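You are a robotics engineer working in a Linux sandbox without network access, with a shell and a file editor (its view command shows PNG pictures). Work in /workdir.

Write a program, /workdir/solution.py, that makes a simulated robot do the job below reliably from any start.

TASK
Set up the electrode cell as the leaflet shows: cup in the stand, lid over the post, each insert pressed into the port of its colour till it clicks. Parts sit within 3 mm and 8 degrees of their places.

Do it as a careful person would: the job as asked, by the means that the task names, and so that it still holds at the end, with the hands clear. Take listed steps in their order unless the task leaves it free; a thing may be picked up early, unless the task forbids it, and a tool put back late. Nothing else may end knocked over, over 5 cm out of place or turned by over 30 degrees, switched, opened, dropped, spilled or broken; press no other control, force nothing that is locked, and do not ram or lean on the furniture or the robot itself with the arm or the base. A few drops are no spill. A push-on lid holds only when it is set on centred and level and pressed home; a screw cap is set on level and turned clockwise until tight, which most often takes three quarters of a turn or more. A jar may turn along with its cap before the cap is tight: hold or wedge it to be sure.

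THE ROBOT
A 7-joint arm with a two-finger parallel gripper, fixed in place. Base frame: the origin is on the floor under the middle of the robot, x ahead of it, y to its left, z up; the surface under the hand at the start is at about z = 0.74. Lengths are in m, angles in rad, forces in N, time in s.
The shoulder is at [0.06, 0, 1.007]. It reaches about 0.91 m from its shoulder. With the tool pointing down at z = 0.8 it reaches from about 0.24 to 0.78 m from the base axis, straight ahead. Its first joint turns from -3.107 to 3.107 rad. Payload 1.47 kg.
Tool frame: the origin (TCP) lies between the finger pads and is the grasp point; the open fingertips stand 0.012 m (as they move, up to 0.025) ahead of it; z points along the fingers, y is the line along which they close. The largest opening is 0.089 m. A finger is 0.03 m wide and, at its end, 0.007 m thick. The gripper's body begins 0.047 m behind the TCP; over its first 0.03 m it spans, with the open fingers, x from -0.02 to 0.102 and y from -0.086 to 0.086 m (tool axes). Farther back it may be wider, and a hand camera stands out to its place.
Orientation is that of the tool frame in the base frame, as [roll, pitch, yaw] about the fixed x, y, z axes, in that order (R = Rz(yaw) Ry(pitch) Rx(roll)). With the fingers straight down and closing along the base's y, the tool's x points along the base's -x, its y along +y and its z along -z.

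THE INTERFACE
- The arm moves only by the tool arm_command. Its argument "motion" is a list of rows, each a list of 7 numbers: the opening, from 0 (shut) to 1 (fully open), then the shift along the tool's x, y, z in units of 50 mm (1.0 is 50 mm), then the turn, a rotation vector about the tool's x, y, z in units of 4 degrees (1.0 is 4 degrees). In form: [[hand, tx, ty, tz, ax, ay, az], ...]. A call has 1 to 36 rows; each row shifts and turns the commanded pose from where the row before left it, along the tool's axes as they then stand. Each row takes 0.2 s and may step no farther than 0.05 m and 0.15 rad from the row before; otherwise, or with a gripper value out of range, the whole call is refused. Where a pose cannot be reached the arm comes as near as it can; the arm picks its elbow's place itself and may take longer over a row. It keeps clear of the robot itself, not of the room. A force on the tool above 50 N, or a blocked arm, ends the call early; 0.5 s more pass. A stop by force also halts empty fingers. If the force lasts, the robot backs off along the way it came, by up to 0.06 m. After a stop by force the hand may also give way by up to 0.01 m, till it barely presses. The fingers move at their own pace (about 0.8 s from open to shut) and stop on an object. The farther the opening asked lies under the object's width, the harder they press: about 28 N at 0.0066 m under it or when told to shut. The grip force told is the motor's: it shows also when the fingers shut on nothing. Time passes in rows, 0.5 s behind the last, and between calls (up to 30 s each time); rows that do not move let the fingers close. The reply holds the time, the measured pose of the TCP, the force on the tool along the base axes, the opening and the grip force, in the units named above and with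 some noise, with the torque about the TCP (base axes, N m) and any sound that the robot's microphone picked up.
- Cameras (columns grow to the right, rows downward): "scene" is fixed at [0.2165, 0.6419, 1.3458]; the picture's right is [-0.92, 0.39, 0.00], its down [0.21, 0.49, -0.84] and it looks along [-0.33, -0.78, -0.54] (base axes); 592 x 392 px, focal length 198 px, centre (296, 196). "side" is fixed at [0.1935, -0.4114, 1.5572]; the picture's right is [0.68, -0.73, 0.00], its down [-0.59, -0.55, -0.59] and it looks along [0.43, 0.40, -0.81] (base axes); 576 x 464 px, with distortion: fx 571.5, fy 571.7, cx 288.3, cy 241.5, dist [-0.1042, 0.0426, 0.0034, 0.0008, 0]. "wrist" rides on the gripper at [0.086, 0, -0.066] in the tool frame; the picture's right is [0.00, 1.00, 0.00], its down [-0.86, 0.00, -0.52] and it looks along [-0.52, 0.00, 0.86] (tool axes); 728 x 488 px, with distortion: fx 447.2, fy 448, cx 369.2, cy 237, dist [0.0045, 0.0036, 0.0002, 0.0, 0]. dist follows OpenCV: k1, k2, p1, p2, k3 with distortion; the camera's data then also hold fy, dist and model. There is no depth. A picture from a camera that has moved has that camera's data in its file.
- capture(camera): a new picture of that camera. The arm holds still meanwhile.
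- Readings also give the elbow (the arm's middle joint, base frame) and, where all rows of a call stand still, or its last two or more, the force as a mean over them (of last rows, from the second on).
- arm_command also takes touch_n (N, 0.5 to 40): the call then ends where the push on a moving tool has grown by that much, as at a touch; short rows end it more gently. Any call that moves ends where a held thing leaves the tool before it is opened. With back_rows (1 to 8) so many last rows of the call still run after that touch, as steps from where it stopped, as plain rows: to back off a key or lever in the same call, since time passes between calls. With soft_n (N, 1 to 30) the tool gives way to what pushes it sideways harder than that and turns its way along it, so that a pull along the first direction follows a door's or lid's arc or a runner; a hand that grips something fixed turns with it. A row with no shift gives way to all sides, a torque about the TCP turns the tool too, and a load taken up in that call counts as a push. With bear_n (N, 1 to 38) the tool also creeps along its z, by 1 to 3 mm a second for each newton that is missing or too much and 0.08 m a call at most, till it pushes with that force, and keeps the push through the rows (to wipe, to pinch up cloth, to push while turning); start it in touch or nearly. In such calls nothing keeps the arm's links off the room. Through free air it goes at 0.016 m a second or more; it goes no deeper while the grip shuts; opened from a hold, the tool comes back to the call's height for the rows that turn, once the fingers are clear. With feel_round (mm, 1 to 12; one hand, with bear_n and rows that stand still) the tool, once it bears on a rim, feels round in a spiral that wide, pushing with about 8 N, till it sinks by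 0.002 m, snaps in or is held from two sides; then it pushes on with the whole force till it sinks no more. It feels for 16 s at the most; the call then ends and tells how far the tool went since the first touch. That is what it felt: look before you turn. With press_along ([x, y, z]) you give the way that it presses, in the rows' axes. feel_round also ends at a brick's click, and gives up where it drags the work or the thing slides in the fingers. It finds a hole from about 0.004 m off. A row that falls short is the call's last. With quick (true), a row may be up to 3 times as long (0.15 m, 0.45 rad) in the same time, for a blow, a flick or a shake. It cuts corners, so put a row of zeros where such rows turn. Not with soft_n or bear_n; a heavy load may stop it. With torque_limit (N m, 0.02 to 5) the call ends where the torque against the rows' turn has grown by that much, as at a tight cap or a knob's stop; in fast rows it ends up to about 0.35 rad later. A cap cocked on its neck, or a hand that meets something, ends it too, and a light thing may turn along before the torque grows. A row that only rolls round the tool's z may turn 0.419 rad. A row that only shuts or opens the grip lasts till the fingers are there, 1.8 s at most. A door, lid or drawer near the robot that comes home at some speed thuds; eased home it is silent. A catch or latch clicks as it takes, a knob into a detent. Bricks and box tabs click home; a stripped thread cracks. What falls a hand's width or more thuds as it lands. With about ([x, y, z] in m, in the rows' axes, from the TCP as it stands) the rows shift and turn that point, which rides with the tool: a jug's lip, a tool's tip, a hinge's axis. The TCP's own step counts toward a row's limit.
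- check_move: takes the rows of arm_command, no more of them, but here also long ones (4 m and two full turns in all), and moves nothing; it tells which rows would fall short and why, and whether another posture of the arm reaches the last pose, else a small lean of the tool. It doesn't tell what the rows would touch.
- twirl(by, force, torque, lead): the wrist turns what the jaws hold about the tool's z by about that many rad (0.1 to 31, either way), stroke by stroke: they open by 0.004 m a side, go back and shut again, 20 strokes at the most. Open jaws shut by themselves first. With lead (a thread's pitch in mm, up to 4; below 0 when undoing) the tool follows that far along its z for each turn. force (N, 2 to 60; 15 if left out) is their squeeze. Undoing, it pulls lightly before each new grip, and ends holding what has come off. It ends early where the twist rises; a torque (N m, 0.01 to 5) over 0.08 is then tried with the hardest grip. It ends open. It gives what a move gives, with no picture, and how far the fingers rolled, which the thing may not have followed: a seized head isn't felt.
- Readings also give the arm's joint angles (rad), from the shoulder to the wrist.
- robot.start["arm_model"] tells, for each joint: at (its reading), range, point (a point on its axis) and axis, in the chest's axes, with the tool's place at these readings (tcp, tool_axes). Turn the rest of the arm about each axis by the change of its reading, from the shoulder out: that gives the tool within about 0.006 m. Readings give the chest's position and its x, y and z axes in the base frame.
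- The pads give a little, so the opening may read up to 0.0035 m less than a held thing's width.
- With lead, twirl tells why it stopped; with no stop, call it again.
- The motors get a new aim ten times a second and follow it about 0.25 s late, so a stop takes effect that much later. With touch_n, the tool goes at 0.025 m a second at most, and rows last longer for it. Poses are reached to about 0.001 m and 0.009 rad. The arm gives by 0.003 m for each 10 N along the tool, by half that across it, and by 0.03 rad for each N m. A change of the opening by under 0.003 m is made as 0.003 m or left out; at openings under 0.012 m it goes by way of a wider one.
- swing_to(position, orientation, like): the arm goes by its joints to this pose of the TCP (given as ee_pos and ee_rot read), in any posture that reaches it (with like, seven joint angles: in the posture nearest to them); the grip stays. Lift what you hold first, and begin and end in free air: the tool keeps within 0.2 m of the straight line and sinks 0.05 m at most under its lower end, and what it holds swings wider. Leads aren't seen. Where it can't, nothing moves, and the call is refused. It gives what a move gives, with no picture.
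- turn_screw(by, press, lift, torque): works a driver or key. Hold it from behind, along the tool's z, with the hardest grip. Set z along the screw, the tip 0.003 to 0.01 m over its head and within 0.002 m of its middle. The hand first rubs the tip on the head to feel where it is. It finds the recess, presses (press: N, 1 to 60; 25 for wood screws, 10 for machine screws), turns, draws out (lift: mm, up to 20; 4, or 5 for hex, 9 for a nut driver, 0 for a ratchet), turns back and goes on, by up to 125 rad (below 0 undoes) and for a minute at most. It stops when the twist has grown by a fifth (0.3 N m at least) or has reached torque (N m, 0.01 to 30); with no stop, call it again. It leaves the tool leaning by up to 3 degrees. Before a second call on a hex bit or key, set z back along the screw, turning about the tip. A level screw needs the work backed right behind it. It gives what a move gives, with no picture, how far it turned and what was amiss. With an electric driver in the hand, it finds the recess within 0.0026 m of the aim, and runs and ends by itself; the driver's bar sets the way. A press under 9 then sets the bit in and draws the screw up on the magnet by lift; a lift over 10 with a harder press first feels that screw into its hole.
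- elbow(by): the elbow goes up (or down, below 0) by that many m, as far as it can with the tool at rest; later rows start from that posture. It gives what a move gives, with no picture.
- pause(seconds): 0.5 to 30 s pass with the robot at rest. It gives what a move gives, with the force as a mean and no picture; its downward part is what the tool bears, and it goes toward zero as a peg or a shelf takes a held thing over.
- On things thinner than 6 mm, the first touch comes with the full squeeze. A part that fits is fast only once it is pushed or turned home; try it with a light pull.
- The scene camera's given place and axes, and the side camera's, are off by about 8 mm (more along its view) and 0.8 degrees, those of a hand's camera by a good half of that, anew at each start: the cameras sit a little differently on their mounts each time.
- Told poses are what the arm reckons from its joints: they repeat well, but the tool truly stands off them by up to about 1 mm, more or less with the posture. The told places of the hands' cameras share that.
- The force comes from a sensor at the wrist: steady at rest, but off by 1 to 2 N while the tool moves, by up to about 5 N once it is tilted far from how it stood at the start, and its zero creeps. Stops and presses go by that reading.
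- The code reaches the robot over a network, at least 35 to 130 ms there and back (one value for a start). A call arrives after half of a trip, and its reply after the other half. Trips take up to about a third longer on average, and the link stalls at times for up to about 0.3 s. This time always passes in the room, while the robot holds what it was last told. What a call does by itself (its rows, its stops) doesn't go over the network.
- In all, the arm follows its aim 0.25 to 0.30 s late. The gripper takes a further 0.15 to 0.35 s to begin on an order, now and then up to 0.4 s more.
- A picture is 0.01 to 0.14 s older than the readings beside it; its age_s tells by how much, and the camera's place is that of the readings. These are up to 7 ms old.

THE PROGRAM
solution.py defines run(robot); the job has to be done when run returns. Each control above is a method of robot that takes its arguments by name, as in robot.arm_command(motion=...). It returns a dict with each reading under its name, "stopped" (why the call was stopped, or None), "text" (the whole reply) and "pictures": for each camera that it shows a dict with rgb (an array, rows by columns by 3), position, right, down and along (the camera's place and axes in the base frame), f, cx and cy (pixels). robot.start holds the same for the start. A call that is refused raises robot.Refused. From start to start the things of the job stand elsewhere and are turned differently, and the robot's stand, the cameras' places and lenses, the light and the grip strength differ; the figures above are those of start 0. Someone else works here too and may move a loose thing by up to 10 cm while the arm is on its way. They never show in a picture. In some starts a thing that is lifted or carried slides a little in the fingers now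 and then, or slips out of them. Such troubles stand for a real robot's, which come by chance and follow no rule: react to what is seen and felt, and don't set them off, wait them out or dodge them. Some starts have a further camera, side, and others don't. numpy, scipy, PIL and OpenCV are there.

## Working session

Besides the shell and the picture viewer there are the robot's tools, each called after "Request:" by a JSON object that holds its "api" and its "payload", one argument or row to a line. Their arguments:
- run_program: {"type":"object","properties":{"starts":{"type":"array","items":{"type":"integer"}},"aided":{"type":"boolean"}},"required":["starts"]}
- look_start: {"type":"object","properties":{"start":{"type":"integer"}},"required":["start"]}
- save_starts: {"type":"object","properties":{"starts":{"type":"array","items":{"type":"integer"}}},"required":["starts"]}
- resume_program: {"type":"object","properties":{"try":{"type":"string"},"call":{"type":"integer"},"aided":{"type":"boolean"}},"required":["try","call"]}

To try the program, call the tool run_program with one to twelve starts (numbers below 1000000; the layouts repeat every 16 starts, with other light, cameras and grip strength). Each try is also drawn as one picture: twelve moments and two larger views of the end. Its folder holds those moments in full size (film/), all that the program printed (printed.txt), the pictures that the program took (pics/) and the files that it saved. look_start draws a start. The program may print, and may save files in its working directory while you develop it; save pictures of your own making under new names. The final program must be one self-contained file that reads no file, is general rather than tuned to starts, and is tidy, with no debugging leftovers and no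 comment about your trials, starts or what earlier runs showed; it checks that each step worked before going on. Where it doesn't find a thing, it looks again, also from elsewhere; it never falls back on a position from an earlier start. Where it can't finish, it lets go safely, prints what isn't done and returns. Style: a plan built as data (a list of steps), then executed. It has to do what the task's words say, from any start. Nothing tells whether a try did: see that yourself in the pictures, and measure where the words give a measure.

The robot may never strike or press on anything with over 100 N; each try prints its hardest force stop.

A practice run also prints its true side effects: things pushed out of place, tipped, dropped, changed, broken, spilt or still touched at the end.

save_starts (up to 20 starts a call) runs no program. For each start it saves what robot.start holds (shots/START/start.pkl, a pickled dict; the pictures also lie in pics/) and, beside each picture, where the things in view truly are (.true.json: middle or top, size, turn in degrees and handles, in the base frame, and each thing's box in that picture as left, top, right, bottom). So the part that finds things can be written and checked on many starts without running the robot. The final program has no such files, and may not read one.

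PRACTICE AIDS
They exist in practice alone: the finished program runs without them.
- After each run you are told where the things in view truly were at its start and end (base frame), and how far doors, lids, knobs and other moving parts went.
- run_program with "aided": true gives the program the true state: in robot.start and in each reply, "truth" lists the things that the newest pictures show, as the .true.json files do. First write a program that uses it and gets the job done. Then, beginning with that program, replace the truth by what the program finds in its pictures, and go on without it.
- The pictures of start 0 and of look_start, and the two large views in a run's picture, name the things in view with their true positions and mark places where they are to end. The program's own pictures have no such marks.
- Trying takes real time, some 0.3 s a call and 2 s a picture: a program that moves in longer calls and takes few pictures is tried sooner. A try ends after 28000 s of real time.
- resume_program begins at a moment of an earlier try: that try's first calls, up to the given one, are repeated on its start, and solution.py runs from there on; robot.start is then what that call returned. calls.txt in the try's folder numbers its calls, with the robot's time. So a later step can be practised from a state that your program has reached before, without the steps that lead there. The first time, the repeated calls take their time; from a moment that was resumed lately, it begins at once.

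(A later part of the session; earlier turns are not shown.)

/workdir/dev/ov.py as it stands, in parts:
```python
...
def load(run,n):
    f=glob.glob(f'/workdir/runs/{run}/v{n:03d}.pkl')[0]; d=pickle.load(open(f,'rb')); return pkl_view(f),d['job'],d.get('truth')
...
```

```bash
cd /workdir && cat src/2_vision.py
```

```text
# ---------------------------------------------------------------- pictures

class Mount:
    """Where the wrist camera sits in the tool frame: first as told, then as calibrated."""

    def __init__(self, picture, tool):
        left, _, right = np.linalg.svd(np.column_stack([picture[k] for k in ("right", "down", "along")]))
        self.seat = inverse(tool) @ pose(picture["position"], left @ right)


class View:
    """One wrist picture with its camera model and a mask of the pixels that nothing hides."""

    def __init__(self, picture, mount, tool, opening):
        rgb = picture["rgb"].astype(np.float32)
        grey = np.median(rgb[: rgb.shape[0] * 2 // 3: 4, ::4].reshape(-1, 3), axis=0)
        self.image = cv2.GaussianBlur(rgb * (grey.mean() / np.maximum(grey, 1)).astype(np.float32), (0, 0), 0.7)
        self.focal = np.array([picture["f"], picture.get("fy", picture["f"])])
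        self.centre = np.array([picture["cx"], picture["cy"]]) - 0.5
        self.lens = np.array(picture.get("dist", np.zeros(5)), float)
        self.mount, self.tool, self.brightness = mount, tool, grey.mean()
        self.clear = np.zeros(rgb.shape[:2], np.uint8)
        self.clear[3:-3, 3:-3] = 1
        for ranges in finger_boxes(opening):
            self.hide(carry(tool, box(*ranges)))

    @property
    def camera(self):
        return self.tool @ self.mount.seat

    def project(self, points, camera=None):
        q = carry(inverse(self.camera if camera is None else camera), points)
        depth = np.maximum(q[..., 2], 0.01)
        x, y = np.clip(q[..., 0] / depth, -3, 3), np.clip(q[..., 1] / depth, -3, 3)
        k1, k2, p1, p2, k3 = self.lens
        r2 = x * x + y * y
        gain = 1 + r2 * (k1 + r2 * (k2 + r2 * k3))
        bent = np.stack([x * gain + 2 * p1 * x * y + p2 * (r2 + 2 * x * x),
                         y * gain + 2 * p2 * x * y + p1 * (r2 + 2 * y * y)], -1)
        return bent * self.focal + self.centre

    def on_plane(self, pixels, z):
        """Where the rays of these pixels meet the level plane at height z."""
        flat = (np.asarray(pixels, float).reshape(-1, 1, 2) - self.centre) / self.focal
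        flat = cv2.undistortPoints(flat, np.eye(3), self.lens).reshape(-1, 2)
        rays = np.column_stack([flat, np.ones(len(flat))]) @ self.camera[:3, :3].T
        eye = self.camera[:3, 3]
        return eye + rays * ((z - eye[2]) / np.minimum(rays[:, 2:], -0.05))

    def scale_at(self, point):
        """Pixels per metre at this point."""
        return self.focal[0] / max(carry(inverse(self.camera), point)[2], 0.01)

    def hide(self, points):
        """Marks the outline of this convex body as hiding what lies behind it."""
        hull = cv2.convexHull(np.round(self.project(points)).astype(np.int32))
        cv2.fillConvexPoly(self.clear, hull, 0)
        cv2.polylines(self.clear, [hull], True, 0, 3)

    def behind(self, bodies):
        """The same picture without what these convex bodies hide."""
        view = copy.copy(self)
        view.clear = self.clear.copy()
        for points in bodies:
            view.hide(points)
        return view

    def sees(self, pixels):
        height, width = self.clear.shape
        return self.clear[np.clip(np.round(pixels[..., 1]), 0, height - 1).astype(int),
                          np.clip(np.round(pixels[..., 0]), 0, width - 1).astype(int)] > 0

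    def sample(self, pixels):
        return cv2.remap(self.image, pixels.astype(np.float32), None, cv2.INTER_CUBIC,
                         borderMode=cv2.BORDER_REPLICATE)

    def plan(self, z, cell):
        """The picture redrawn from straight above at height z, with a mask of what is seen and each cell's place."""
        height, width = self.clear.shape
        corners = self.on_plane(box((0, width), (0, height), (0,))[:, :2], z)
        eye = self.camera[:3, 3]
        low, high = np.maximum(corners.min(0), eye - 0.55), np.minimum(corners.max(0), eye + 0.55)
        xs, ys = np.meshgrid(np.arange(low[0], high[0], cell), np.arange(low[1], high[1], cell))
        places = np.dstack([xs, ys, np.full_like(xs, z)])
        pixels = self.project(places)
        return self.sample(pixels), self.sees(pixels), places

    def blobs(self, colour, shade=0.55):
        """The pixels of each patch of an insert's colour; black is what is under this share of the usual brightness."""
        hue, saturation, value = cv2.split(cv2.cvtColor(self.image, cv2.COLOR_RGB2HSV))
        if colour == "black":
            around = cv2.morphologyEx(value, cv2.MORPH_CLOSE, np.ones((45, 45), np.uint8))
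            mask = (value < np.maximum(shade * self.brightness, 0.38 * around)) & (saturation * value < 25)
            mask = cv2.morphologyEx(mask.astype(np.uint8), cv2.MORPH_CLOSE, np.ones((7, 7), np.uint8)) > 0
        else:
            off = np.abs((hue - INSERTS[colour].hue + 180) % 360 - 180)
            spread = {"yellow": 14, "red": 20, "blue": 14, "green": 35}[colour]
            mask = (off < spread) & (saturation > (0.33 if colour == "yellow" else 0.2)) & (saturation * value > 18)
        _, labels, stats, _ = cv2.connectedComponentsWithStats((mask & (self.clear > 0)).astype(np.uint8))
        return [np.argwhere(labels[top:top + rows, left:left + columns] == i)[:, ::-1] + (left, top)
                for i, (left, top, columns, rows, area) in enumerate(stats) if i and area >= 25]


# ---------------------------------------------------------------- outlines
# An outline gives, for an eye in the part's frame, rows of: a point on a visible edge, the
# direction across the edge, the direction along it, and how the colour changes across it.

BRIGHTER, DARKER, EITHER = np.ones(3), -np.ones(3), np.zeros(3)


def edge(points, across, along, change):
    return np.hstack(np.broadcast_arrays(points, across, along, change))


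def circle(centre, radius, change, count=36, arc=(0, 360)):
    out = spoke(np.radians(arc[0] + (np.arange(count) + 0.5) / count * (arc[1] - arc[0])))
    return edge(centre + radius * out, out, np.cross(UP, out), change)


def segment(start, end, across, change, count):
    points = np.linspace(start, end, count)
    return edge(points, across, unit(points[-1] - points[0]), change)


def facing(rows, eye):
    """How squarely each edge's wall faces the eye, from -1 to 1."""
    return (unit(eye - rows[:, :3]) * rows[:, 3:6]).sum(1)


def flanks(centre, radius, low, high, eye, change, count):
    """The two side edges of a cylinder along z."""
    toward = (eye - centre)[:2]
    half = np.arccos(min(radius / (np.linalg.norm(toward) + 1e-9), 1.0))
    outs = spoke(np.arctan2(toward[1], toward[0]) + np.array([half, -half]))
    rows = np.vstack([segment(centre + radius * out + low * UP, centre + radius * out + high * UP, out, change, count)
                      for out in outs])
    return rows if np.linalg.norm(toward) > 3 * radius else rows[:0]


def crossing(rows, eye, z):
    """How far from the z axis the line of sight of each edge point passes height z."""
    rays = rows[:, :3] - eye
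    return np.linalg.norm((eye + rays * ((z - eye[2]) / rays[:, 2:3]))[:, :2], axis=1)


def lid_outline(eye, filled=()):
    slant = np.degrees(np.arcsin((LID_RADIUS - TAB_RADIUS) / POST_OFFSET))
    face = -LID_FLANGE * UP * (eye[2] < 0)
    tab = face + POST_OFFSET * Y
    rows = [circle(face, LID_RADIUS, DARKER, 60, (180 - slant, 360 + slant)),
            circle(tab, TAB_RADIUS, DARKER, 18, (slant, 180 - slant))]
    for out in spoke(np.radians([slant, 180 - slant])):
        rows.append(segment(face + LID_RADIUS * out, tab + TAB_RADIUS * out, out, DARKER, 14))
    if eye[2] < 0:
        rows += [circle(face + port(colour)[:3, 3], part.stem_radius + 0.0005, BRIGHTER, 16)
                 for colour, part in INSERTS.items()]
        return np.vstack(rows + [circle(tab, POST_HOLE, BRIGHTER, 16)])
    for colour, part in INSERTS.items():
        rows.append(circle(port(colour)[:3, 3], PORT_RADIUS, BRIGHTER))
        if colour not in filled:
            rows.append(circle(port(colour)[:3, 3], part.port_bore, DARKER, 12))
    return np.vstack(rows)


def cup_outline(_eye):
    return np.vstack([circle(0 * UP, CUP_RADIUS, DARKER, 72), circle(0 * UP, CUP_BORE, BRIGHTER, 72)])


def stand_outline(eye, empty=True):
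    top, foot = circle(RING_HEIGHT * UP, RING_OUTER, BRIGHTER, 60), circle(0 * UP, RING_OUTER, BRIGHTER, 60)
    rows = [top[facing(top, eye) < 0], foot[facing(foot, eye) > 0.05],
            flanks(POST_OFFSET * Y, POST_RADIUS, 0.03, POST_HEIGHT - 0.005, eye, EITHER, 12)]
    for out in spoke(np.arange(4) * np.pi / 2):
        middle, half = PLATE_SHIFT * Y + PLATE_HALF * out - 0.001 * UP, 0.05 * np.cross(UP, out)
        rows.append(segment(middle - half, middle + half, out, DARKER, 30))
    if empty:
        lip = circle((RING_HEIGHT - 0.002) * UP, RING_INNER, DARKER, 60)
        floor = circle(0 * UP, RING_INNER, DARKER, 60)
        rows += [lip[crossing(lip, eye, 0) < RING_INNER - 0.002],
                 floor[crossing(floor, eye, RING_HEIGHT) < RING_INNER - 0.002]]
    return np.vstack(rows)


def paler(colour):
    """The change of colour on leaving an insert's head."""
    if INSERTS[colour].hue is None:
        return BRIGHTER
    rgb = cv2.cvtColor(np.float32([[[INSERTS[colour].hue, 1, 1]]]), cv2.COLOR_HSV2RGB)[0, 0]
    return rgb.mean() - rgb


def head_outline(colour, eye, flank_points=20):
    head, change = INSERTS[colour].head - 0.0005, paler(colour)
    foot, top = circle(0 * UP, HEAD_RADIUS, change), circle(head * UP, HEAD_RADIUS, change)
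    sign = np.sign(eye[2] - head / 2)
    return np.vstack([flanks(0 * UP, HEAD_RADIUS, 0.001, head - 0.001, eye, change, flank_points),
                      foot[sign * facing(foot, eye) > 0.03], top[sign * facing(top, eye) < 0]])


def insert_outline(colour, eye):
    part = INSERTS[colour]
    tip = circle((0.001 - part.stem) * UP, part.stem_radius, EITHER, 36)
    stem = flanks(0 * UP, part.stem_radius, 0.002 - part.stem, -0.008, eye, EITHER, 7)
    return np.vstack([head_outline(colour, eye, 7), stem, tip[facing(tip, eye) * (eye[2] + part.stem) > 0]])


def cup_flanks(eye):
    return flanks(0 * UP, CUP_WALL, 0.004 - CUP_HEIGHT, -0.006, eye, DARKER, 24)


def cup_silhouette(eye):
    rim, base = circle(-0.001 * UP, CUP_RADIUS, DARKER, 40), circle(-CUP_HEIGHT * UP, CUP_WALL, DARKER, 40)
    return np.vstack([rim[facing(rim, eye) * eye[2] < 0], base[facing(base, eye) * (eye[2] + CUP_HEIGHT) > 0],
                      cup_flanks(eye)])


def fallen_outline(name, eye):
    if name not in INSERTS:
        return lid_outline(eye) if name == "lid" else cup_silhouette(eye)
    part, change = INSERTS[name], EITHER if name in COLOURS else BRIGHTER
    head = head_outline(name, eye, 16)
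    head = head[(head[:, 2] > 0.0005) | (np.abs(head[:, 1]) > part.stem_radius + 0.001)]
    rows = [head, flanks(0 * UP, part.stem_radius, -min(part.stem - 0.001, 0.04), -0.004, eye, change, 12)]
    if name not in COLOURS:
        tip = circle(-part.stem * UP, part.stem_radius, change, 24)
        rows.append(tip[facing(tip, eye) * (eye[2] + part.stem) > 0])
    return np.vstack(rows)


# ---------------------------------------------------------------- fitting outlines to edges

def find_edges(view, outline, frame, reach):
    """Looks across each visible edge point, reach pixels each way, for the picture's own edge."""
    rows = outline(carry(inverse(frame), view.camera[:3, 3]))
    pixels = view.project(carry(frame, rows[:, :3]))
    visible = view.sees(pixels)
    rows, pixels = rows[visible], pixels[visible]
    if not len(rows):
        return np.zeros((0, 3)), np.zeros((0, 2)), np.zeros((0, 2)), np.zeros(0, bool)
    along = view.project(carry(frame, rows[:, :3] + 1e-4 * rows[:, 6:9])) - pixels
    across = view.project(carry(frame, rows[:, :3] + 1e-4 * rows[:, 3:6])) - pixels
    normal = unit(along[:, ::-1] * (1, -1))
    normal *= np.where((normal * across).sum(1, keepdims=True) < 0, -1, 1)
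    steps = np.arange(-reach - 1, reach + 1.01, 0.5)
    profile = view.sample(pixels[:, None] + steps[:, None] * normal[:, None])
    slope, steps = profile[:, 2:] - profile[:, :-2], steps[1:-1]
    strength = np.linalg.norm(slope, axis=2) * ((slope * rows[:, None, 9:]).sum(2) >= 0)
    before, here, after = strength[:, :-2], strength[:, 1:-1], strength[:, 2:]
    peaks = np.where((here >= before) & (here >= after), here, 0)
    best = np.argmax(np.sqrt(peaks) * np.exp(-0.5 * (steps[1:-1] / (1.3 * reach)) ** 2), axis=1)
    before, here, after, peak = (a[np.arange(len(rows)), best] for a in (before, here, after, peaks))
    offset = steps[1:-1][best] + 0.25 * np.clip((before - after) / np.minimum(before - 2 * here + after, -1e-6), -1, 1)
    return rows[:, :3], pixels + offset[:, None] * normal, normal, peak > 7


def robust_solve(misfit, start, spread, noise, rounds=4):
    """Gauss-Newton with Cauchy weights and a Gaussian prior about zero."""
    value = start.copy()
    for _ in range(rounds):
        errors = misfit(value)
        slopes = np.column_stack([(misfit(value + 1e-5 * step) - errors) / 1e-5 for step in np.eye(len(value))])
        weighted = slopes.T / (1 + (errors / noise) ** 2) / noise ** 2
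        value -= np.linalg.solve(weighted @ slopes + np.diag(spread ** -2.0), weighted @ errors + value / spread ** 2)
    return value


FREE = np.array([0.02, 0.02, 0.02, 0.5, 0.5, 0.5])
UPRIGHT = np.array([0.02, 0.02, 0.002, 1e-4, 1e-4, 0.5])
ROUND = np.array([0.02, 0.02, 0.01, 0.3, 0.3, 1e-4])
STANDING = np.array([0.01, 0.01, 0.0005, 0.003, 0.003, 1e-4])
SWAYING = np.array([0.01, 0.01, 0.002, 0.07, 0.07, 1e-4])
HELD = np.array([0.0004, 0.0007, 0.0004, 0.005, 0.005, 1e-4])
LYING = np.array([0.003, 0.02, 0.02, 0.5, 0.02, 1e-4])
ROLLED = np.array([0.0002, 0.02, 0.02, 0.5, 0.005, 1e-4])
SLID = np.array([0.002, 0.0007, 0.002, 0.005, 0.04, 1e-4])
MOUNT_SPREAD = np.array([0.008, 0.008, 0.008, 0.015, 0.015, 0.015])
Sighting = namedtuple("Sighting", "frame support count")


def fit(views, outline, guess, spread, reaches=(6, 3, 2), mount=None, slack=0.9):
    """Fits a part's pose to its edges; support is the share of its outline within slack pixels of one.

    spread tells how far the pose may stray from the guess, along and about the guess's own
    axes. With a mount given, the camera's place on the hand is fitted too.
    """
    spread = np.concatenate([spread, MOUNT_SPREAD]) if mount else np.asarray(spread, float)
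    value, told = np.zeros(len(spread)), views[0].mount.seat

    def unpack(v):
        return guess @ nudged(np.eye(4), v[:6]), told @ nudged(np.eye(4), v[6:]) if mount else told

    def misfit(v):
        frame, seat = unpack(v)
        return np.concatenate([((view.project(carry(frame, points), view.tool @ seat) - pixels) * normal).sum(1)[ok]
                               for view, (points, pixels, normal, ok) in zip(views, edges)])

    for reach in reaches:
        edges = [find_edges(view, outline, unpack(value)[0], reach) for view in views]
        value = robust_solve(misfit, value, spread, max(0.4, reach / 4))
        if mount:
            mount.seat = unpack(value)[1]
    count = sum(len(ok) for *_, ok in edges)
    return Sighting(unpack(value)[0], float((np.abs(misfit(value)) < slack).sum() / max(count, 1)), count)


# ---------------------------------------------------------------- finding the parts

def best_of(sightings, support, count):
    good = [s for s in sightings if s.support >= support and s.count >= count]
    return max(good, key=lambda s: s.support * np.sqrt(s.count), default=None)


def peaks_of(score, places, number, apart):
    """The places of the highest scores, at least apart cells from each other."""
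    score, out = score.copy(), []
    for _ in range(number):
        _, _, _, (column, row) = cv2.minMaxLoc(score)
        out.append(places[row, column])
        cv2.circle(score, (column, row), apart, float(score.min()), -1)
    return out


def find_lid(view, z):
    """Finds the lid, top face about at height z, by the pattern of its coloured rings."""
    rings = []
    for colour in COLOURS:
        for pixels in view.blobs(colour):
            places = view.on_plane(pixels, z)
            middle = (places.min(0) + places.max(0)) / 2
            if 0.5 < np.linalg.norm(places - middle, axis=1).max() / PORT_RADIUS < 1.8:
                rings.append((colour, middle))
    sightings = []
    for (first, a), (second, b) in itertools.combinations(rings, 2):
        side = port(second)[:3, 3] - port(first)[:3, 3]
        if first == second or not 0.65 < np.linalg.norm(b - a) / np.linalg.norm(side) < 1.45:
            continue
        if any(np.linalg.norm(s.frame[:3, 3] - a) < 0.03 and s.support > 0.7 for s in sightings):
            continue
        rotation = turn_onto(unit(side), unit(b - a))
        guess = pose((a + b) / 2 - rotation @ (port(first)[:3, 3] + side / 2), rotation)
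        matched = [(port(c)[:3, 3], p) for c, p in rings if np.linalg.norm((guess @ port(c))[:3, 3] - p) < 0.009]
        if len(matched) < 3:
            continue
        points, pixels = np.array([m[0] for m in matched]), view.project(np.array([m[1] for m in matched]))
        change = robust_solve(lambda v: (view.project(carry(nudged(guess, v), points)) - pixels).ravel(),
                              np.zeros(6), np.array([0.02, 0.02, 0.01, 0.2, 0.2, 0.5]), 1.0, 8)
        sightings.append(fit([view], lid_outline, nudged(guess, change), FREE, (5, 4, 3, 2)))
    return best_of([s for s in sightings if not has_fallen(s.frame) and abs(s.frame[2, 3] - z) < 0.04], 0.6, 150)


def find_cup(view, z):
    """Finds the cup, rim about at height z, by its rim: a thin bright ring."""
    cell = 0.001
    rgb, seen, places = view.plan(z, cell)
    ridge = cv2.morphologyEx(rgb.mean(2), cv2.MORPH_TOPHAT, cv2.getStructuringElement(cv2.MORPH_ELLIPSE, (7, 7)))
    ridge = np.minimum(ridge, 25) * seen
    rim, scores = (CUP_RADIUS + CUP_BORE) / 2 / cell * spoke(np.linspace(0, 2 * np.pi, 200)), []
    for stretch, way in [(0, X), *itertools.product((-0.14, 0.14), spoke(np.arange(4) * np.pi / 4))]:
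        points = np.round(rim + stretch * np.outer(rim @ way, way) + 40).astype(int)
        ring = np.zeros((81, 81), np.float32)
        ring[points[:, 1], points[:, 0]] = 1
        kernel = (cv2.GaussianBlur(ring, (0, 0), 0.8) - cv2.GaussianBlur(ring, (0, 0), 5)) / ring.sum()
        scores.append(cv2.filter2D(ridge, -1, kernel))
    sightings = []
    for place in peaks_of(np.max(scores, axis=0), places, 3, 20):
        for slope in [0 * X, *(0.2 * spoke(np.arange(4) * np.pi / 2))]:
            sightings.append(fit([view], cup_outline, pose(place, turn(slope)), ROUND, (6, 4, 3, 2)))
            if sightings[-1].support > 0.85:
                break
    return best_of([s for s in sightings if tilt(s.frame) < 0.6 and abs(s.frame[2, 3] - z) < 0.03], 0.7, 90)


def find_stand(view, floor, outline):
    """Finds the stand by its dark ring, then its turn by the plate and the post."""
    cell = 0.002
    rgb, seen, places = view.plan(floor + RING_HEIGHT * 0.8, cell)
    grey = np.where(seen, rgb.mean(2), np.median(rgb[seen]))
    radius = np.hypot(*np.mgrid[-28:29, -28:29]) * cell
    ring, around = (radius > RING_INNER) & (radius < RING_OUTER), (radius > 0.041) & (radius < 0.052)
    score = cv2.filter2D(grey, -1, (around / around.sum() - ring / ring.sum()).astype(np.float32))
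    sightings = []
    for place in peaks_of(score, places, 3, 20):
        trials = [fit([view], outline, pose((*place[:2], floor), turn(angle * UP)), UPRIGHT, (8, 5))
                  for angle in np.arange(6) * np.pi / 12]
        square = max(trials, key=lambda s: s.support).frame
        trials = [fit([view], outline, square @ spun(angle), UPRIGHT, (9, 5, 3, 2))
                  for angle in np.arange(4) * np.pi / 2]
        sightings.append(max(trials, key=lambda s: s.support))
    return best_of(sightings, 0.74, 140)


def find_standing(view, z, colour, spread=STANDING):
    """Finds an insert that stands in a hole with the foot of its head at height z; any sway is left out of its pose."""
    sightings = []
    for pixels in view.blobs(colour):
        middle = view.on_plane(pixels.mean(0), z + INSERTS[colour].head / 2)[0]
        area = len(pixels) / view.scale_at(middle) ** 2
        if HEAD_RADIUS ** 2 < area < 3 * HEAD_RADIUS * (INSERTS[colour].head + 0.02):
            seen = fit([view], partial(head_outline, colour), pose((*middle[:2], z)), spread, (8, 5, 3, 2))
            if tilt(seen.frame) < 0.25:
                sightings.append(seen._replace(frame=pose(seen.frame[:3, 3])))
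    return best_of(sightings, 0.75, 30)


def find_lying(view, floor, colour):
    """Finds an insert on its side, about at the height floor: each patch of its colour and size, either way round."""
    part, sightings = INSERTS[colour], []
    length = part.head if colour in COLOURS else part.head + part.stem
    for pixels in view.blobs(colour) + ([] if colour in COLOURS else view.blobs(colour, 0.72)):
        places = view.on_plane(pixels, floor + HEAD_RADIUS)
        middle = places.mean(0)
        if 0.5 < len(pixels) / view.scale_at(middle) ** 2 / (2 * HEAD_RADIUS * length) < 1.8:
            along = np.linalg.svd(places - middle, full_matrices=False)[2][0]
            for way in (along, -along):
                reach = (places - middle) @ way
                foot = middle + ((reach.max() + reach.min() + length) / 2 - part.head) * way
                guess = shifted(spun(np.arctan2(way[1], way[0])), (*foot[:2], floor)) @ lying(colour)
                sightings.append(fit([view], partial(fallen_outline, colour), guess, LYING, (7, 5, 3, 2), slack=1.5))
    return best_of(sightings, 0.78 if colour in COLOURS else 0.86, 60)


def match_sides(view, z, frame, rows, number):
    """Level poses at height z in which both sides of a pale part's outline, lying in this frame, meet edges."""
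    cell, half = 0.002, 45
    rgb, seen, places = view.plan(z, cell)
    slope = np.dstack(np.gradient(cv2.GaussianBlur(rgb.min(2), (0, 0), 0.8))[::-1])
    slope *= (seen / (np.linalg.norm(slope, axis=2) + 2))[..., None]
    points, inward = carry(frame, rows[:, :3]), rows[:, 3:6] @ frame[:3, :3].T * rows[:, 9:10]

    def match(spot, side):
        cells = np.round(carry(spot, points[side])[:, :2] / cell).astype(int) + half
        kernel = np.zeros((2 * half + 1, 2 * half + 1, 2), np.float32)
        np.add.at(kernel, (cells[:, 1], cells[:, 0]), carry(spot, inward[side])[:, :2])
        return sum(cv2.filter2D(slope[..., i], -1, kernel[..., i]) for i in range(2))

    spots = [spun(angle) for angle in np.arange(36) * np.pi / 18]
    scores = [np.minimum(match(spot, points[:, 1] < 0), match(spot, points[:, 1] > 0)) for spot in spots]
    peaks = peaks_of(np.max(scores, axis=0), np.dstack([places, np.argmax(scores, axis=0)]), number, 12)
    return [shifted(spots[int(best)], place) for *place, best in peaks]


def find_upturned_lid(view, floor):
    """Finds the lid on its top, about at the height floor: its outline without the coloured rings."""
    def is_plain(frame):
        ports = view.project(carry(frame, PORT_CIRCLE * spoke(np.linspace(0, 2 * np.pi, 60))))
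        return np.mean(np.ptp(view.sample(ports[None]), axis=2) > 40) < 0.1

    sightings = [fit([view], lid_outline, spot @ shifted(lying("lid"), -LID_FLANGE * UP), FREE, (7, 5, 3, 2), slack=1.5)
                 for spot in match_sides(view, floor + LID_FLANGE, lying("lid"), lid_outline(-UP), 5)]
    return best_of([s for s in sightings if abs(s.frame[2, 3] - floor) < 0.05 and is_plain(s.frame)], 0.8, 100)


def glimpse_lying_cups(view, floor):
    """The poses in which the cup may lie on its side, rated by its silhouette and the bright line of its rim."""
    frame, glimpses = pose(CUP_HEIGHT / 2 * X, lying("cup")[:3, :3]), []
    rim = (CUP_RADIUS + CUP_BORE) / 2 * spoke(np.arange(60) * np.pi / 30) - 0.001 * UP
    for spot in match_sides(view, floor + CUP_RADIUS, frame, cup_flanks(-X), 6):
        scale, trials = view.scale_at(spot[:3, 3]), []
        kernel = np.ones((2 * int(0.003 * scale) + 3,) * 2, np.uint8)
        ridge = cv2.dilate(cv2.morphologyEx(view.image.mean(2), cv2.MORPH_TOPHAT, kernel), None)
        for along, end in itertools.product(np.arange(-2, 3) * 0.007, (0, np.pi)):
            guess = spot @ pose(along * X) @ spun(end) @ frame
            seen = fit([view], cup_silhouette, guess, ROLLED, (8, 6), slack=0.002 * scale)
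            pixels = view.project(carry(seen.frame, rim[None])).astype(np.float32)
            lit = np.mean(cv2.remap(ridge, pixels, None, cv2.INTER_LINEAR) > 8)
            trials.append(seen._replace(support=(seen.support + lit) / 2))
        glimpses.append(best_of(trials, 0.62, 70))
    return list(filter(None, glimpses))


def calibrate(views, lids):
    """Fits the camera's place on the hand so that all these views show one and the same lid."""
    mount, marks = views[0].mount, np.array([port(colour)[:3, 3] for colour in INSERTS] + [POST_OFFSET * Y])
    pixels = [view.project(carry(lid, marks)) for view, lid in zip(views, lids)]

    def misfit(v):
        points, seat = carry(nudged(lids[-1], v[:6]), marks), mount.seat @ nudged(np.eye(4), v[6:])
        return np.concatenate([(view.project(points, view.tool @ seat) - seen).ravel()
                               for view, seen in zip(views, pixels)])

    value = np.zeros(12)
    for noise in (20, 5, 1):
        value = robust_solve(misfit, value, np.concatenate([FREE, MOUNT_SPREAD]), noise)
    mount.seat = mount.seat @ nudged(np.eye(4), value[6:])
    return fit(views, lid_outline, nudged(lids[-1], value[:6]), FREE, (3, 2), mount)
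```

```bash
cd /workdir && cat src/9_dev.py; cat dev/x_tight.py; cat dev/x_drop.py; cat dev/build.sh; cat dev/ed.py; ls runs | tail; ls runs/* | tail -20
```

```text
# ---- dev only
import pickle as _pickle
_LOG = []
_N = [0]
_OUT = []
def _fmt(a):
    if isinstance(a, Sighting):
        f = a.frame
        return f"[{f[0,3]*1000:.1f} {f[1,3]*1000:.1f} {f[2,3]*1000:.1f}] h{np.degrees(heading(f)):.1f} z[{f[0,2]:.3f} {f[1,2]:.3f}] s{a.support:.2f}/{a.count}"
    if isinstance(a, np.ndarray) and a.shape == (4, 4): return _fmt(Sighting(a, 0, 0))[:-8]
    if isinstance(a, (np.ndarray, tuple)): return "(" + " ".join(f"{x:.2f}" if abs(x) > .05 else f"{x:.3f}" for x in a) + ")"
    if isinstance(a, float): return f"{a:.3f}"
    return str(a)
def _change(a, b):
    c = inverse(a) @ b
    return 1000 * c[:3, 3], np.degrees(turn_vector(c[:3, :3]))
def note(*a): _OUT.append(f"#{_N[0]} " + " ".join(_fmt(x) for x in a))
_print = print
def print(*a):
    _OUT.append(f"#{_N[0]} >>> " + " ".join(map(str, a)))
    if not str(a[0]).startswith("done"): _print(f"#{_N[0]}", *a)
_KNOWN = ('stopped', 'text', 't', 'ee_pos', 'ee_rot', 'force', 'torque', 'grip_width', 'finger_force', 'joint angles', 'elbow', "joints allow a turn about the tool's z of", 'chest position', 'chest axes', 'truth', 'pictures', 'stops so far', 'mean force', 'taken')
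class _Spy:
    def __init__(s, robot): s._r = robot; s.start = robot.start; s.Refused = robot.Refused; s.last = robot.start; s.mount = None
    def __getattr__(s, name):
        f = getattr(s._r, name)
        def call(**kw):
            r = _drop(s, f, name, kw) or f(**kw); _N[0] += 1
            _LOG.append((name, kw, {k: v for k, v in r.items() if k != 'pictures'}))
            if name == 'capture':
                d = dict(r["pictures"][kw['camera']]); d.update(ee_pos=s.last['ee_pos'], ee_rot=s.last['ee_rot'], grip_width=s.last['grip_width'], seat=_JOB[0].arm.mount.seat, truth=r.get('truth'),
                    job={k: copy.deepcopy(v) for k, v in vars(_JOB[0]).items() if k != 'arm' and isinstance(v, (dict, list, set, str, np.ndarray, type(None)))})
                d['rgb'] = cv2.imencode('.png', d['rgb'])[1]
                _pickle.dump(d, open(f"v{_N[0]:03d}.pkl", "wb"))
            elif 'ee_pos' in r:
                s.last = r
                extra = {k: str(v)[:70] for k, v in r.items() if k not in _KNOWN}
                _OUT.append(f"  .{_N[0]} t{r['t']} {name[:5]} {len(kw.get('motion', []))} {[f'{k}={v}' for k, v in kw.items() if k != 'motion'] or ''} p{r['ee_pos']} F{r.get('mean force', r['force'])} w{r['grip_width']} g{r['finger_force']} j7 {r['joint angles'][6]} {extra or ''}")
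            return r
        return call
_JOB = []
_RNG = np.random.default_rng()
_DROPS = {}   # part -> metres of carrying after which the fingers open
_GONE = [0.0]
def _drop(s, f, name, kw):
    job = _JOB[0] if _JOB else None
    if name != 'arm_command' or job is None or job.held not in _DROPS: _GONE[0] = 0.0 if name == 'arm_command' else _GONE[0]; return None
    rows = kw['motion']
    for i, row in enumerate(rows):
        _GONE[0] += 0.05 * np.linalg.norm(row[1:4])
        if _GONE[0] > _DROPS[job.held]:
            del _DROPS[job.held]; w = (job.arm.opening + 0.008) / 0.0888
            f(motion=rows[:max(i, 1)] + [[w] + r[1:] for r in rows[max(i, 1):i + 3]] + [[w, 0, 0, 0, 0, 0, 0]] * 2)
            r = dict(f(motion=[[0, 0, 0, 0, 0, 0, 0]] * 3)); r['stopped'] = 'practice drop'; _N[0] += 1
            note("DROP", job.held, r['ee_pos']); return r
_init = Job.__init__
def _init2(self, robot): _JOB.append(self); _init(self, robot)
Job.__init__ = _init2
_run = run
def run(robot):
    try: globals().get('_dev_run', _run)(_Spy(robot))
    finally:
        _pickle.dump(_LOG, open("log.pkl", "wb")); open("notes.txt", "w").write("\n".join(_OUT) + "\n")

_LEAF = {(.531, .015): (.789, -.003), (.562, -.027): (.808, .031), (.611, .097): (.816, .146), (.561, -.007): (.832, .057)}
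_place = Job.place
_ONCE = [1]
def _place2(self, name):
    if name != 'black' or not _ONCE: return _place(self, name)
    _ONCE.clear(); arm = self.arm; s = self.where['stand'][:3, 3]
    leaf = [v for k, v in _LEAF.items() if np.hypot(*(s[:2] - k)) < 0.011]
    if leaf: p, axes = np.array([leaf[0][0] - .095, leaf[0][1] + .1, .785]), hand_axes(0, .65)
    else: p, axes = s + .05 * spoke(_RNG.uniform(0, 6.3)) + .125 * UP, hand_axes(0, .4)
    self.travel(pose(p - axes @ self.hold[:3, 3], axes)); arm.grip(.03); arm.move(shifted(arm.aim, .04 * UP))
    note('DROP', p); self.lose(name); raise Trouble('practice drop')
Job.place = _place2
del PLAN[5:]

def _plan_drops():
    kind = _RNG.choice(_KINDS)
    for name in kind.split('+'):
        _DROPS[name] = _RNG.uniform(*{'cup': (.08, .3), 'lid': (.13, .3)}.get(name, (.1, .22) if name != 'black' else (.1, .3)))
    note("PLANNED", dict(_DROPS))
    last = kind.split('+')[-1]
    del PLAN[max(i for i, s in enumerate(PLAN) if s.arguments == (last,)) + 1:]
def _dev_run(robot): _plan_drops(); _run(robot)
cd /workdir; cat src/[1-9]_*.py > solution.py; python3 -m py_compile solution.py
G,V,A,J=['/workdir/src/1_geometry.py','/workdir/src/2_vision.py','/workdir/src/3_arm.py','/workdir/src/4_job.py']
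def sub(f,*pairs):
    s=open(f).read()
    for a,b in pairs:
        assert s.count(a)==1,(f,a,s.count(a))
        s=s.replace(a,b)
    open(f,'w').write(s)
def between(f,a,b,new):
    s=open(f).read(); i=s.index(a); j=s.index(b,i); open(f,'w').write(s[:i]+new+s[j:])
026_start310
026_start312
026_start313
026_start315
027_start301
027_start302
027_start306
027_start311
027_start317
027_start322
v045.pkl
v049.pkl
v052.pkl
v063.pkl
v068.pkl
v073.pkl
v077.pkl
v088.pkl
v093.pkl
v098.pkl
v105.pkl
v109.pkl
v115.pkl
v132.pkl
v138.pkl
v142.pkl
v146.pkl
v149.pkl
v200.pkl
v202.pkl
```

```bash
cd /workdir && awk '/DROP/{f=1} f' runs/027_start301/notes.txt | cut -c1-260 | head -120
```

```text
#102 DROP (0.69 0.10 0.79)
#102 >>> black insert in its port: practice drop
  .103 t187.7 arm_c 4  p[0.6771, 0.0966, 0.8898] F[-0.45, -0.04, 0.28] w0.0295 g0.0 j7 0.714 
#104 search black None
  .105 t190.9 arm_c 7  p[0.6394, 0.087, 1.0711] F[-0.6, -0.01, 0.44] w0.0295 g0.1 j7 -0.007 
  .106 t192.1 arm_c 3  p[0.6395, 0.0869, 1.071] F[-0.25, 0.05, 0.14] w0.0295 g0.0 j7 -0.005 
  .107 t194.1 arm_c 3  p[0.6397, 0.0869, 1.0707] F[-0.34, 0.09, 0.34] w0.0884 g0.0 j7 0.0 
#108 search black [663.1 72.4 748.7] h-60.5 z[0.493 -0.870] s1.00/94
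  .109 t196.8 arm_c 3  p[0.6397, 0.0868, 1.0707] F[-0.34, 0.15, 0.38] w0.0301 g0.1 j7 0.0 
  .110 t199.8 arm_c 12  p[0.6672, 0.0652, 0.9642] F[-0.29, -0.15, 0.2] w0.0301 g0.1 j7 1.194 
  .111 t206.9 arm_c 32 ['touch_n=8'] p[0.6665, 0.0641, 0.8173] F[-0.07, -0.15, 0.33] w0.0301 g0.1 j7 1.203 
  .112 t208.1 arm_c 3  p[0.6674, 0.0652, 0.8182] F[-0.21, -0.14, 0.25] w0.0301 g0.0 j7 1.204 
#113 track black [662.4 72.4 745.0] h-60.4 z[0.494 -0.869] s1.00/94 [662.4 72.4 745.0] h-60.4 z[0.493 -0.869] s1.00/94
#113 approach ['black'] (-1.34 0.75 -3.40) 1.601 [666.1 65.9 764.8] h119.6 z[0.016 -0.027] (0.12 1.20 0.79) 0.358
  .114 t209.6 arm_c 3  p[0.6662, 0.0658, 0.8149] F[-0.15, 0.07, 0.24] w0.0301 g0.0 j7 1.229 
  .115 t213.6 arm_c 24 ['touch_n=3'] p[0.6663, 0.0661, 0.7705] F[-0.3, 0.2, 0.2] w0.0301 g0.1 j7 1.232 {'stopped in row 17': 'the force on the tool changed by as much as was asked; the commanded p'}
#115 floor black True 6.976 (-0.30 0.20 0.20)
  .116 t214.8 arm_c 3  p[0.6665, 0.0662, 0.7724] F[-0.29, -0.04, 0.19] w0.0301 g0.1 j7 1.232 
  .117 t216.6 arm_c 3  p[0.6665, 0.0662, 0.7724] F[-0.29, -0.04, 0.21] w0.0115 g28.1 j7 1.232 
  .118 t218.6 arm_c 7  p[0.6659, 0.0661, 0.8121] F[-0.34, -0.17, 0.03] w0.0115 g27.7 j7 1.225 
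#118 load black 0.160
  .119 t220.5 arm_c 6  p[0.6669, 0.0661, 0.9072] F[-0.42, 0.04, 0.44] w0.0115 g27.6 j7 1.211 
  .120 t221.7 arm_c 19  p[0.6034, 0.1154, 0.9071] F[-0.2, -0.1, 0.2] w0.0 g21.7 j7 1.253 {'heard': 'thud', 'stopped in row 4': 'the held thing left the tool; the commanded pose is now the measured o'}
#120 >>> black insert in its port: the hand was stopped on its way: stopped in row 4: the held thing left the tool; the commanded pose is now the measured one
  .121 t223.2 arm_c 4  p[0.6041, 0.1154, 0.9471] F[-0.33, 0.02, 0.36] w0.0 g21.8 j7 1.244 
#122 search black None
  .123 t227.0 arm_c 12  p[0.5663, 0.1032, 1.0699] F[-0.39, -0.01, 0.43] w0.0 g22.0 j7 -0.028 
  .124 t228.2 arm_c 3  p[0.5662, 0.1043, 1.071] F[-0.42, 0.12, 0.26] w0.0 g21.6 j7 -0.038 
  .125 t230.4 arm_c 3  p[0.5664, 0.1045, 1.0699] F[-0.44, -0.06, 0.27] w0.0887 g0.1 j7 -0.038 
#126 search black None
  .127 t234.6 arm_c 13  p[0.6164, 0.2538, 1.0422] F[-0.37, 0.1, 0.33] w0.0887 g0.0 j7 -0.974 
  .128 t235.8 arm_c 3  p[0.6162, 0.2546, 1.042] F[-0.26, 0.0, 0.2] w0.0887 g0.0 j7 -0.969 
#129 search black [837.1 -11.4 815.5] h-0.0 z[0.000 0.000] s0.90/30
  .130 t238.1 arm_c 3  p[0.6162, 0.2547, 1.0421] F[-0.25, 0.05, 0.25] w0.0367 g0.1 j7 -0.969 
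  .131 t241.5 arm_c 14  p[0.8134, 0.009, 0.9089] F[-0.4, -0.1, 0.3] w0.0367 g0.0 j7 -0.091 {'stopped in row 13': 'the force on the tool passed its limit at 50 N (the readings are from '}
#131 >>> black insert in its port: the hand was stopped on its way: stopped in row 13: the force on the tool passed its limit at 50 N (the readings are from after the stop); the commanded pose is now the measured one
  .132 t242.8 arm_c 3  p[0.8136, 0.0101, 0.91] F[-0.47, 0.02, 0.27] w0.0367 g0.0 j7 -0.093 
  .133 t245.3 arm_c 3  p[0.8279, -0.0056, 0.908] F[-18.83, 4.94, 11.87] w0.0337 g5.6 j7 -0.028 
  .134 t246.5 arm_c 3  p[0.8279, -0.0071, 0.9086] F[-40.19, 7.32, 25.02] w0.032 g12.6 j7 -0.03 
  .135 t247.4 arm_c 3  p[0.8284, -0.0096, 0.9092] F[-10.8, -1.0, 5.9] w0.0353 g2.0 j7 -0.031 {'stopped in row 2': 'the force on the tool passed its limit at 65 N (the readings are from '}
#135 >>> black insert in its port: the hand was stopped on its way: stopped in row 2: the force on the tool passed its limit at 65 N (the readings are from after the stop); the commanded pose is now the measured one
  .136 t249.1 arm_c 3  p[0.8283, -0.0088, 0.9091] F[-13.06, -0.56, 7.38] w0.0347 g1.5 j7 -0.021 
  .137 t250.6 arm_c 5 ['touch_n=8'] p[0.8282, -0.0088, 0.9094] F[-7.2, -0.2, 3.6] w0.034 g0.1 j7 -0.021 {'stopped in row 3': 'the force on the tool changed by as much as was asked; the commanded p'}
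  .138 t251.8 arm_c 3  p[0.8282, -0.0088, 0.9094] F[-7.07, -0.23, 3.51] w0.034 g0.0 j7 -0.021 
#138 >>> black insert in its port: something is in the hand's way
  .139 t253.0 arm_c 3  p[0.8282, -0.0088, 0.9094] F[-7.05, -0.2, 3.52] w0.034 g0.0 j7 -0.021 
  .140 t260.3 arm_c 25  p[0.8272, -0.0118, 0.8957] F[-21.83, 2.73, 5.19] w0.0419 g3.2 j7 2.677 
  .141 t262.2 arm_c 3  p[0.8282, -0.0152, 0.8951] F[-33.9, 1.79, 6.77] w0.05 g7.3 j7 2.679 
  .142 t264.6 arm_c 3  p[0.8266, -0.0126, 0.8968] F[-43.35, 1.69, 7.34] w0.036 g0.7 j7 2.674 {'stopped in row 3': 'the held thing left the tool; the commanded pose is now the measured o'}
#142 >>> black insert in its port: the hand was stopped on its way: stopped in row 3: the held thing left the tool; the commanded pose is now the measured one
  .143 t265.8 arm_c 3  p[0.8266, -0.0125, 0.8968] F[-9.89, -0.38, 4.61] w0.036 g0.5 j7 2.676 
  .144 t267.4 arm_c 3  p[0.8267, -0.0128, 0.8965] F[-24.24, 0.43, 7.66] w0.0367 g2.9 j7 2.676 
  .145 t269.4 arm_c 3  p[0.8275, -0.0147, 0.8965] F[-39.42, -1.2, 9.28] w0.0416 g6.8 j7 2.681 
  .146 t270.4 arm_c 3  p[0.8259, -0.0112, 0.8973] F[-51.99, -0.63, 11.93] w0.0288 g0.7 j7 2.663 {'stopped in row 3': 'the force on the tool passed its limit at 56 N (the readings are from '}
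#146 >>> black insert in its port: the hand was stopped on its way: stopped in row 3: the force on the tool passed its limit at 56 N (the readings are from after the stop); the commanded pose is now the measured one
  .147 t272.4 arm_c 3  p[0.8261, -0.0109, 0.8977] F[-9.77, 0.04, 4.8] w0.0295 g3.0 j7 2.677 
  .148 t274.5 arm_c 3  p[0.8266, -0.0129, 0.8968] F[-26.42, 1.84, 8.26] w0.0356 g4.1 j7 2.683 
  .149 t275.7 arm_c 3  p[0.827, -0.0133, 0.8968] F[-43.18, 1.57, 11.2] w0.0364 g6.0 j7 2.679 
  .150 t276.6 arm_c 3  p[0.8267, -0.0139, 0.8982] F[-9.7, -0.6, 5.9] w0.0344 g0.1 j7 2.674 {'stopped in row 2': 'the force on the tool passed its limit at 60 N (the readings are from '}
#150 >>> black insert in its port: the hand was stopped on its way: stopped in row 2: the force on the tool passed its limit at 60 N (the readings are from after the stop); the commanded pose is now the measured one
  .151 t277.9 arm_c 3  p[0.8268, -0.0139, 0.8982] F[-10.46, -0.44, 5.84] w0.0344 g0.1 j7 2.674 
  .152 t279.4 arm_c 3  p[0.8271, -0.0142, 0.8981] F[-25.4, -0.77, 9.65] w0.0353 g1.8 j7 2.677 
  .153 t280.6 arm_c 3  p[0.8271, -0.0144, 0.898] F[-40.45, -2.15, 13.48] w0.036 g4.1 j7 2.677 
  .154 t281.6 arm_c 3  p[0.8275, -0.0144, 0.8991] F[-10.6, -0.2, 5.5] w0.034 g0.0 j7 2.681 {'stopped in row 2': 'the force on the tool passed its limit at 58 N (the readings are from '}
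#154 >>> black insert in its port: the hand was stopped on its way: stopped in row 2: the force on the tool passed its limit at 58 N (the readings are from after the stop); the commanded pose is now the measured one
  .155 t282.8 arm_c 3  p[0.8275, -0.0144, 0.8991] F[-10.81, -0.13, 5.28] w0.0344 g0.1 j7 2.681 
  .156 t284.3 arm_c 3  p[0.8277, -0.0146, 0.8987] F[-25.61, -1.31, 10.46] w0.0353 g1.9 j7 2.679 
  .157 t285.5 arm_c 3  p[0.8279, -0.0149, 0.8986] F[-36.08, -2.75, 13.34] w0.0356 g2.8 j7 2.674 
  .158 t286.5 arm_c 3  p[0.8275, -0.0151, 0.8993] F[-8.9, -0.2, 4.7] w0.0344 g0.0 j7 2.679 {'stopped in row 2': 'the force on the tool passed its limit at 55 N (the readings are from '}
#158 >>> black insert in its port: the hand was stopped on its way: stopped in row 2: the force on the tool passed its limit at 55 N (the readings are from after the stop); the commanded pose is now the measured one
#158 >>> not done: black insert in its port; black insert clicked home
  .159 t288.4 arm_c 4  p[0.8266, -0.0145, 0.9669] F[-0.62, -0.13, 0.5] w0.0367 g0.1 j7 2.665 
  .160 t289.7 arm_c 3  p[0.8256, -0.0147, 0.9687] F[-0.53, -0.06, 0.47] w0.0367 g0.1 j7 2.674 
```

```bash
cd /workdir && awk '/DROP/{f=1} f' runs/027_start317/notes.txt | grep -v '^  \.' | cut -c1-220 | head -70; ls runs/027_start317; cat dev/clean.py
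```

```text
#101 DROP (0.69 0.10 0.79)
#101 >>> black insert in its port: practice drop
#103 search black [823.2 84.0 815.5] h-0.0 z[0.000 0.000] s0.93/46
#107 >>> black insert in its port: the hand did not get to its place
#118 track black [824.3 84.6 815.5] h-0.0 z[0.000 -0.000] s0.08/75 [824.4 84.4 815.5] h0.0 z[0.000 0.000] s0.08/75
#118 search black None
#123 track black [822.7 86.2 815.5] h0.0 z[0.000 0.000] s0.19/36 [816.8 86.2 815.5] h-0.0 z[-0.000 0.000] s0.48/25
#123 search black [655.6 68.2 748.4] h109.6 z[-0.336 0.942] s1.00/95
#123 approach ['black'] (-124.52 -1.65 -240.60) 80.135 [652.8 76.2 767.8] h109.6 z[0.007 -0.021] (0.13 1.39 0.78) 0.130
#126 track black [654.6 68.8 744.5] h108.7 z[-0.320 0.947] s1.00/94 [654.6 68.8 744.5] h108.7 z[-0.320 0.947] s1.00/94
#126 approach ['black'] (-0.66 0.55 -3.34) 1.237 [651.9 76.6 764.0] h108.7 z[0.005 -0.013] (0.13 1.39 0.77) 1.088
#129 floor black True 2.698 (0.40 0.10 0.50)
#132 load black -0.130
#136 set down black (0.60 0.009 0.82) (0.30 -1.59 0.49)
#144 track black [329.1 331.1 744.4] h-39.0 z[0.776 -0.629] s0.98/94 [329.2 331.1 744.4] h-39.0 z[0.776 -0.629] s0.98/94
#144 approach ['black'] (-1.66 1.93 -3.33) 1.902 [343.4 319.6 764.6] h141.0 z[0.023 -0.024] (0.30 1.61 0.49) 0
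#146 floor black True 2.390 (-0.30 -0.30 1.10)
#149 load black 0.080
#150 hold black moved (0.95 -0.024 0.87) (-0.08 0.30 0.000) [-18.6 0.0 20.2] h179.9 z[1.000 -0.001] s0.89/57
#154 hold black moved (0.12 -0.009 0.014) (0.028 -0.007 0.000) [-18.5 0.0 20.3] h179.9 z[1.000 -0.001] s0.93/56
#154 track lid [525.9 14.6 843.3] h-106.1 z[-0.001 0.009] s0.91/57 [526.0 14.5 843.3] h-106.1 z[-0.002 0.009] s0.91/57
#154 track stand [526.9 16.1 761.2] h-107.8 z[-0.000 -0.000] s0.00/0 [526.9 16.1 761.2] h-107.8 z[-0.000 -0.000] s0.00/0
#154 search stand None
#158 track lid [525.9 15.4 843.9] h-106.4 z[-0.015 0.022] s0.99/346 [525.9 15.4 844.0] h-106.4 z[-0.017 0.024] s0.99/346
#158 approach ['lid'] (20.39 26.37 -174.25) 88.788 [501.0 38.1 861.5] h118.6 z[0.479 -0.878] (0.17 -0.13 0.18) 1.371
#161 hold black moved (0.010 0.017 -0.06) (-0.08 -0.09 -0.000) [-18.6 0.0 20.3] h179.9 z[1.000 -0.002] s0.95/56
#161 track lid [526.0 14.6 843.8] h-106.2 z[-0.000 0.006] s0.91/54 [526.1 14.5 843.6] h-106.1 z[-0.001 0.010] s0.91/54
#161 track stand [526.9 16.1 761.2] h-107.8 z[-0.000 -0.000] s0.00/0 [526.9 16.1 761.2] h-107.8 z[-0.000 -0.000] s0.00/0
#161 search stand None
#161 approach ['lid'] (-0.14 -0.37 -1.06) 0.141 [501.0 38.0 861.6] h118.6 z[0.479 -0.878] (0.17 -0.13 0.18) 1.346
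#163 lower (0.64 0.47 1.16) True
#167 lower (0.54 0.17 0.76) (0.65 -0.040 9.44)
#170 >>> done: black insert in its port
#175 track lid [526.3 15.7 844.1] h-107.6 z[-0.002 -0.001] s1.00/313 [526.3 15.7 844.1] h-107.6 z[-0.002 -0.000] s1.00/313
#175 approach ['lid'] (1.67 -0.002 0.55) 1.751 [511.5 20.4 884.7] h117.4 z[0.002 0.001] (0.25 1.14 0.85) 0.039
#177 track lid [526.0 15.7 843.9] h-107.7 z[0.000 -0.001] s0.99/312 [526.0 15.8 843.9] h-107.7 z[-0.000 -0.001] s0.99/312
#177 approach ['lid'] (0.75 -0.18 -0.64) 0.201 [511.3 20.4 884.6] h117.3 z[-0.000 0.001] (0.25 1.14 0.86) 0.039
#179 press black (0.35 -0.52 1.74) True
#193 press black (0.45 -0.52 -0.06) (-0.84 0.10 21.15) 1
#194 >>> done: black insert clicked home
calls.txt
film
film.png
log.pkl
notes.txt
pics
printed.txt
solution.py
v004.pkl
v007.pkl
v010.pkl
v013.pkl
v016.pkl
v019.pkl
v022.pkl
v025.pkl
v028.pkl
v031.pkl
v034.pkl
v038.pkl
v043.pkl
v047.pkl
v050.pkl
v060.pkl
v065.pkl
v070.pkl
v074.pkl
v084.pkl
v089.pkl
v094.pkl
v103.pkl
v118.pkl
v123.pkl
v126.pkl
v144.pkl
v150.pkl
v154.pkl
v158.pkl
v161.pkl
v175.pkl
v177.pkl
import glob,re,ast,builtins
src=''.join(open(f).read() for f in sorted(glob.glob('/workdir/src/[1-8]_*.py')))
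out=''.join(l for l in src.splitlines(True) if not re.match(r'\s*note\(',l))
open('/workdir/solution.py','w').write(out)
tree=ast.parse(out)
for i,l in enumerate(out.splitlines(),1):
    if len(l)>120: print('long',i,len(l),l.strip()[:70])
names=[n.id for n in ast.walk(tree) if isinstance(n,ast.Name) and isinstance(n.ctx,ast.Load)]+[n.attr for n in ast.walk(tree) if isinstance(n,ast.Attribute) and isinstance(n.ctx,ast.Load)]
defs=set()
for n in ast.walk(tree):
    if isinstance(n,(ast.FunctionDef,ast.ClassDef)): defs.add(n.name)
    elif isinstance(n,ast.Name) and isinstance(n.ctx,ast.Store): defs.add(n.id)
    elif isinstance(n,ast.Attribute) and isinstance(n.ctx,ast.Store): defs.add(n.attr)
    elif isinstance(n,ast.alias): defs.add(n.asname or n.name)
print('unused',sorted(d for d in defs if d not in names and not d.startswith('_')))
for f in ast.walk(tree):
    if isinstance(f,ast.FunctionDef):
        st={n.id for n in ast.walk(f) if isinstance(n,ast.Name) and isinstance(n.ctx,ast.Store)}|{a.arg for a in f.args.args}
        ld={n.id for n in ast.walk(f) if isinstance(n,ast.Name) and isinstance(n.ctx,ast.Load)}
        if st-ld-{'_','self'}: print('unused local',f.name,st-ld)
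alld=defs|{a.arg for n in ast.walk(tree) if isinstance(n,ast.arguments) for a in n.args+([n.vararg] if n.vararg else [])+([n.kwarg] if n.kwarg else [])}|{n.name for n in ast.walk(tree) if isinstance(n,ast.ExceptHandler)}
print('undefined',sorted({n.id for n in ast.walk(tree) if isinstance(n,ast.Name)}-alld-set(dir(builtins))))
print(len(out.splitlines()),'lines')
```

```bash
cd /workdir && cat dev/pics.py; ls dev; cat > /tmp/two.py <<'E'
import pickle,cv2,numpy as np,sys
ims=[]
for f in sys.argv[1:]:
    d=pickle.load(open(f,'rb')); im=cv2.imdecode(d['rgb'],1)[:,:,::-1]
    ims.append(im)
while len(ims)%2: ims.append(np.zeros_like(ims[0]))
cv2.imwrite('/tmp/a.png',np.vstack([np.hstack(ims[i:i+2]) for i in range(0,len(ims),2)]))
E
python3 /tmp/two.py runs/027_start301/v126.pkl runs/027_start301/v129.pkl runs/027_start317/v103.pkl runs/027_start317/v118.pkl
```

```text
import sys,glob,cv2,numpy as np
# pics.py run first count cols scale
run,first,count,cols,sc=sys.argv[1],int(sys.argv[2]),int(sys.argv[3]),int(sys.argv[4]),float(sys.argv[5])
fs=sorted(glob.glob(f'/workdir/runs/{run}/pics/*_wrist.png')); fs=fs[first:][:count]
ims=[]
for f in fs:
    im=cv2.resize(cv2.imread(f),None,fx=sc,fy=sc,interpolation=cv2.INTER_AREA); cv2.putText(im,f[-13:-10],(3,14),0,.5,(0,0,255),1); ims.append(im)
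while len(ims)%cols: ims.append(np.zeros_like(ims[0]))
cv2.imwrite(sys.argv[6] if len(sys.argv)>6 else '/tmp/a.png',np.vstack([np.hstack(ims[i:i+cols]) for i in range(0,len(ims),cols)]))
a.png
after.py
b.png
base.py
build.sh
c.png
clean.py
crops.py
ed.py
g_lid.py
g_rk.py
g_st.py
g_st2.py
jv.py
lib.py
m0.npy
m_scene.png
m_side.png
m_wrist.png
mont.py
ov.py
pics.py
s_.py
show.py
stats.py
sumr.py
t1.py
t_black.py
t_calsim.py
t_cup.py
t_cup2.py
t_dims.py
t_fallen.py
t_find.py
t_hand.py
t_hold.py
t_hold2.py
t_plan.py
t_post.py
t_stand.py
t_tmp.py
vis0.py
x_drop.py
x_giveup.py
x_land.py
x_resume.py
x_tight.py
```

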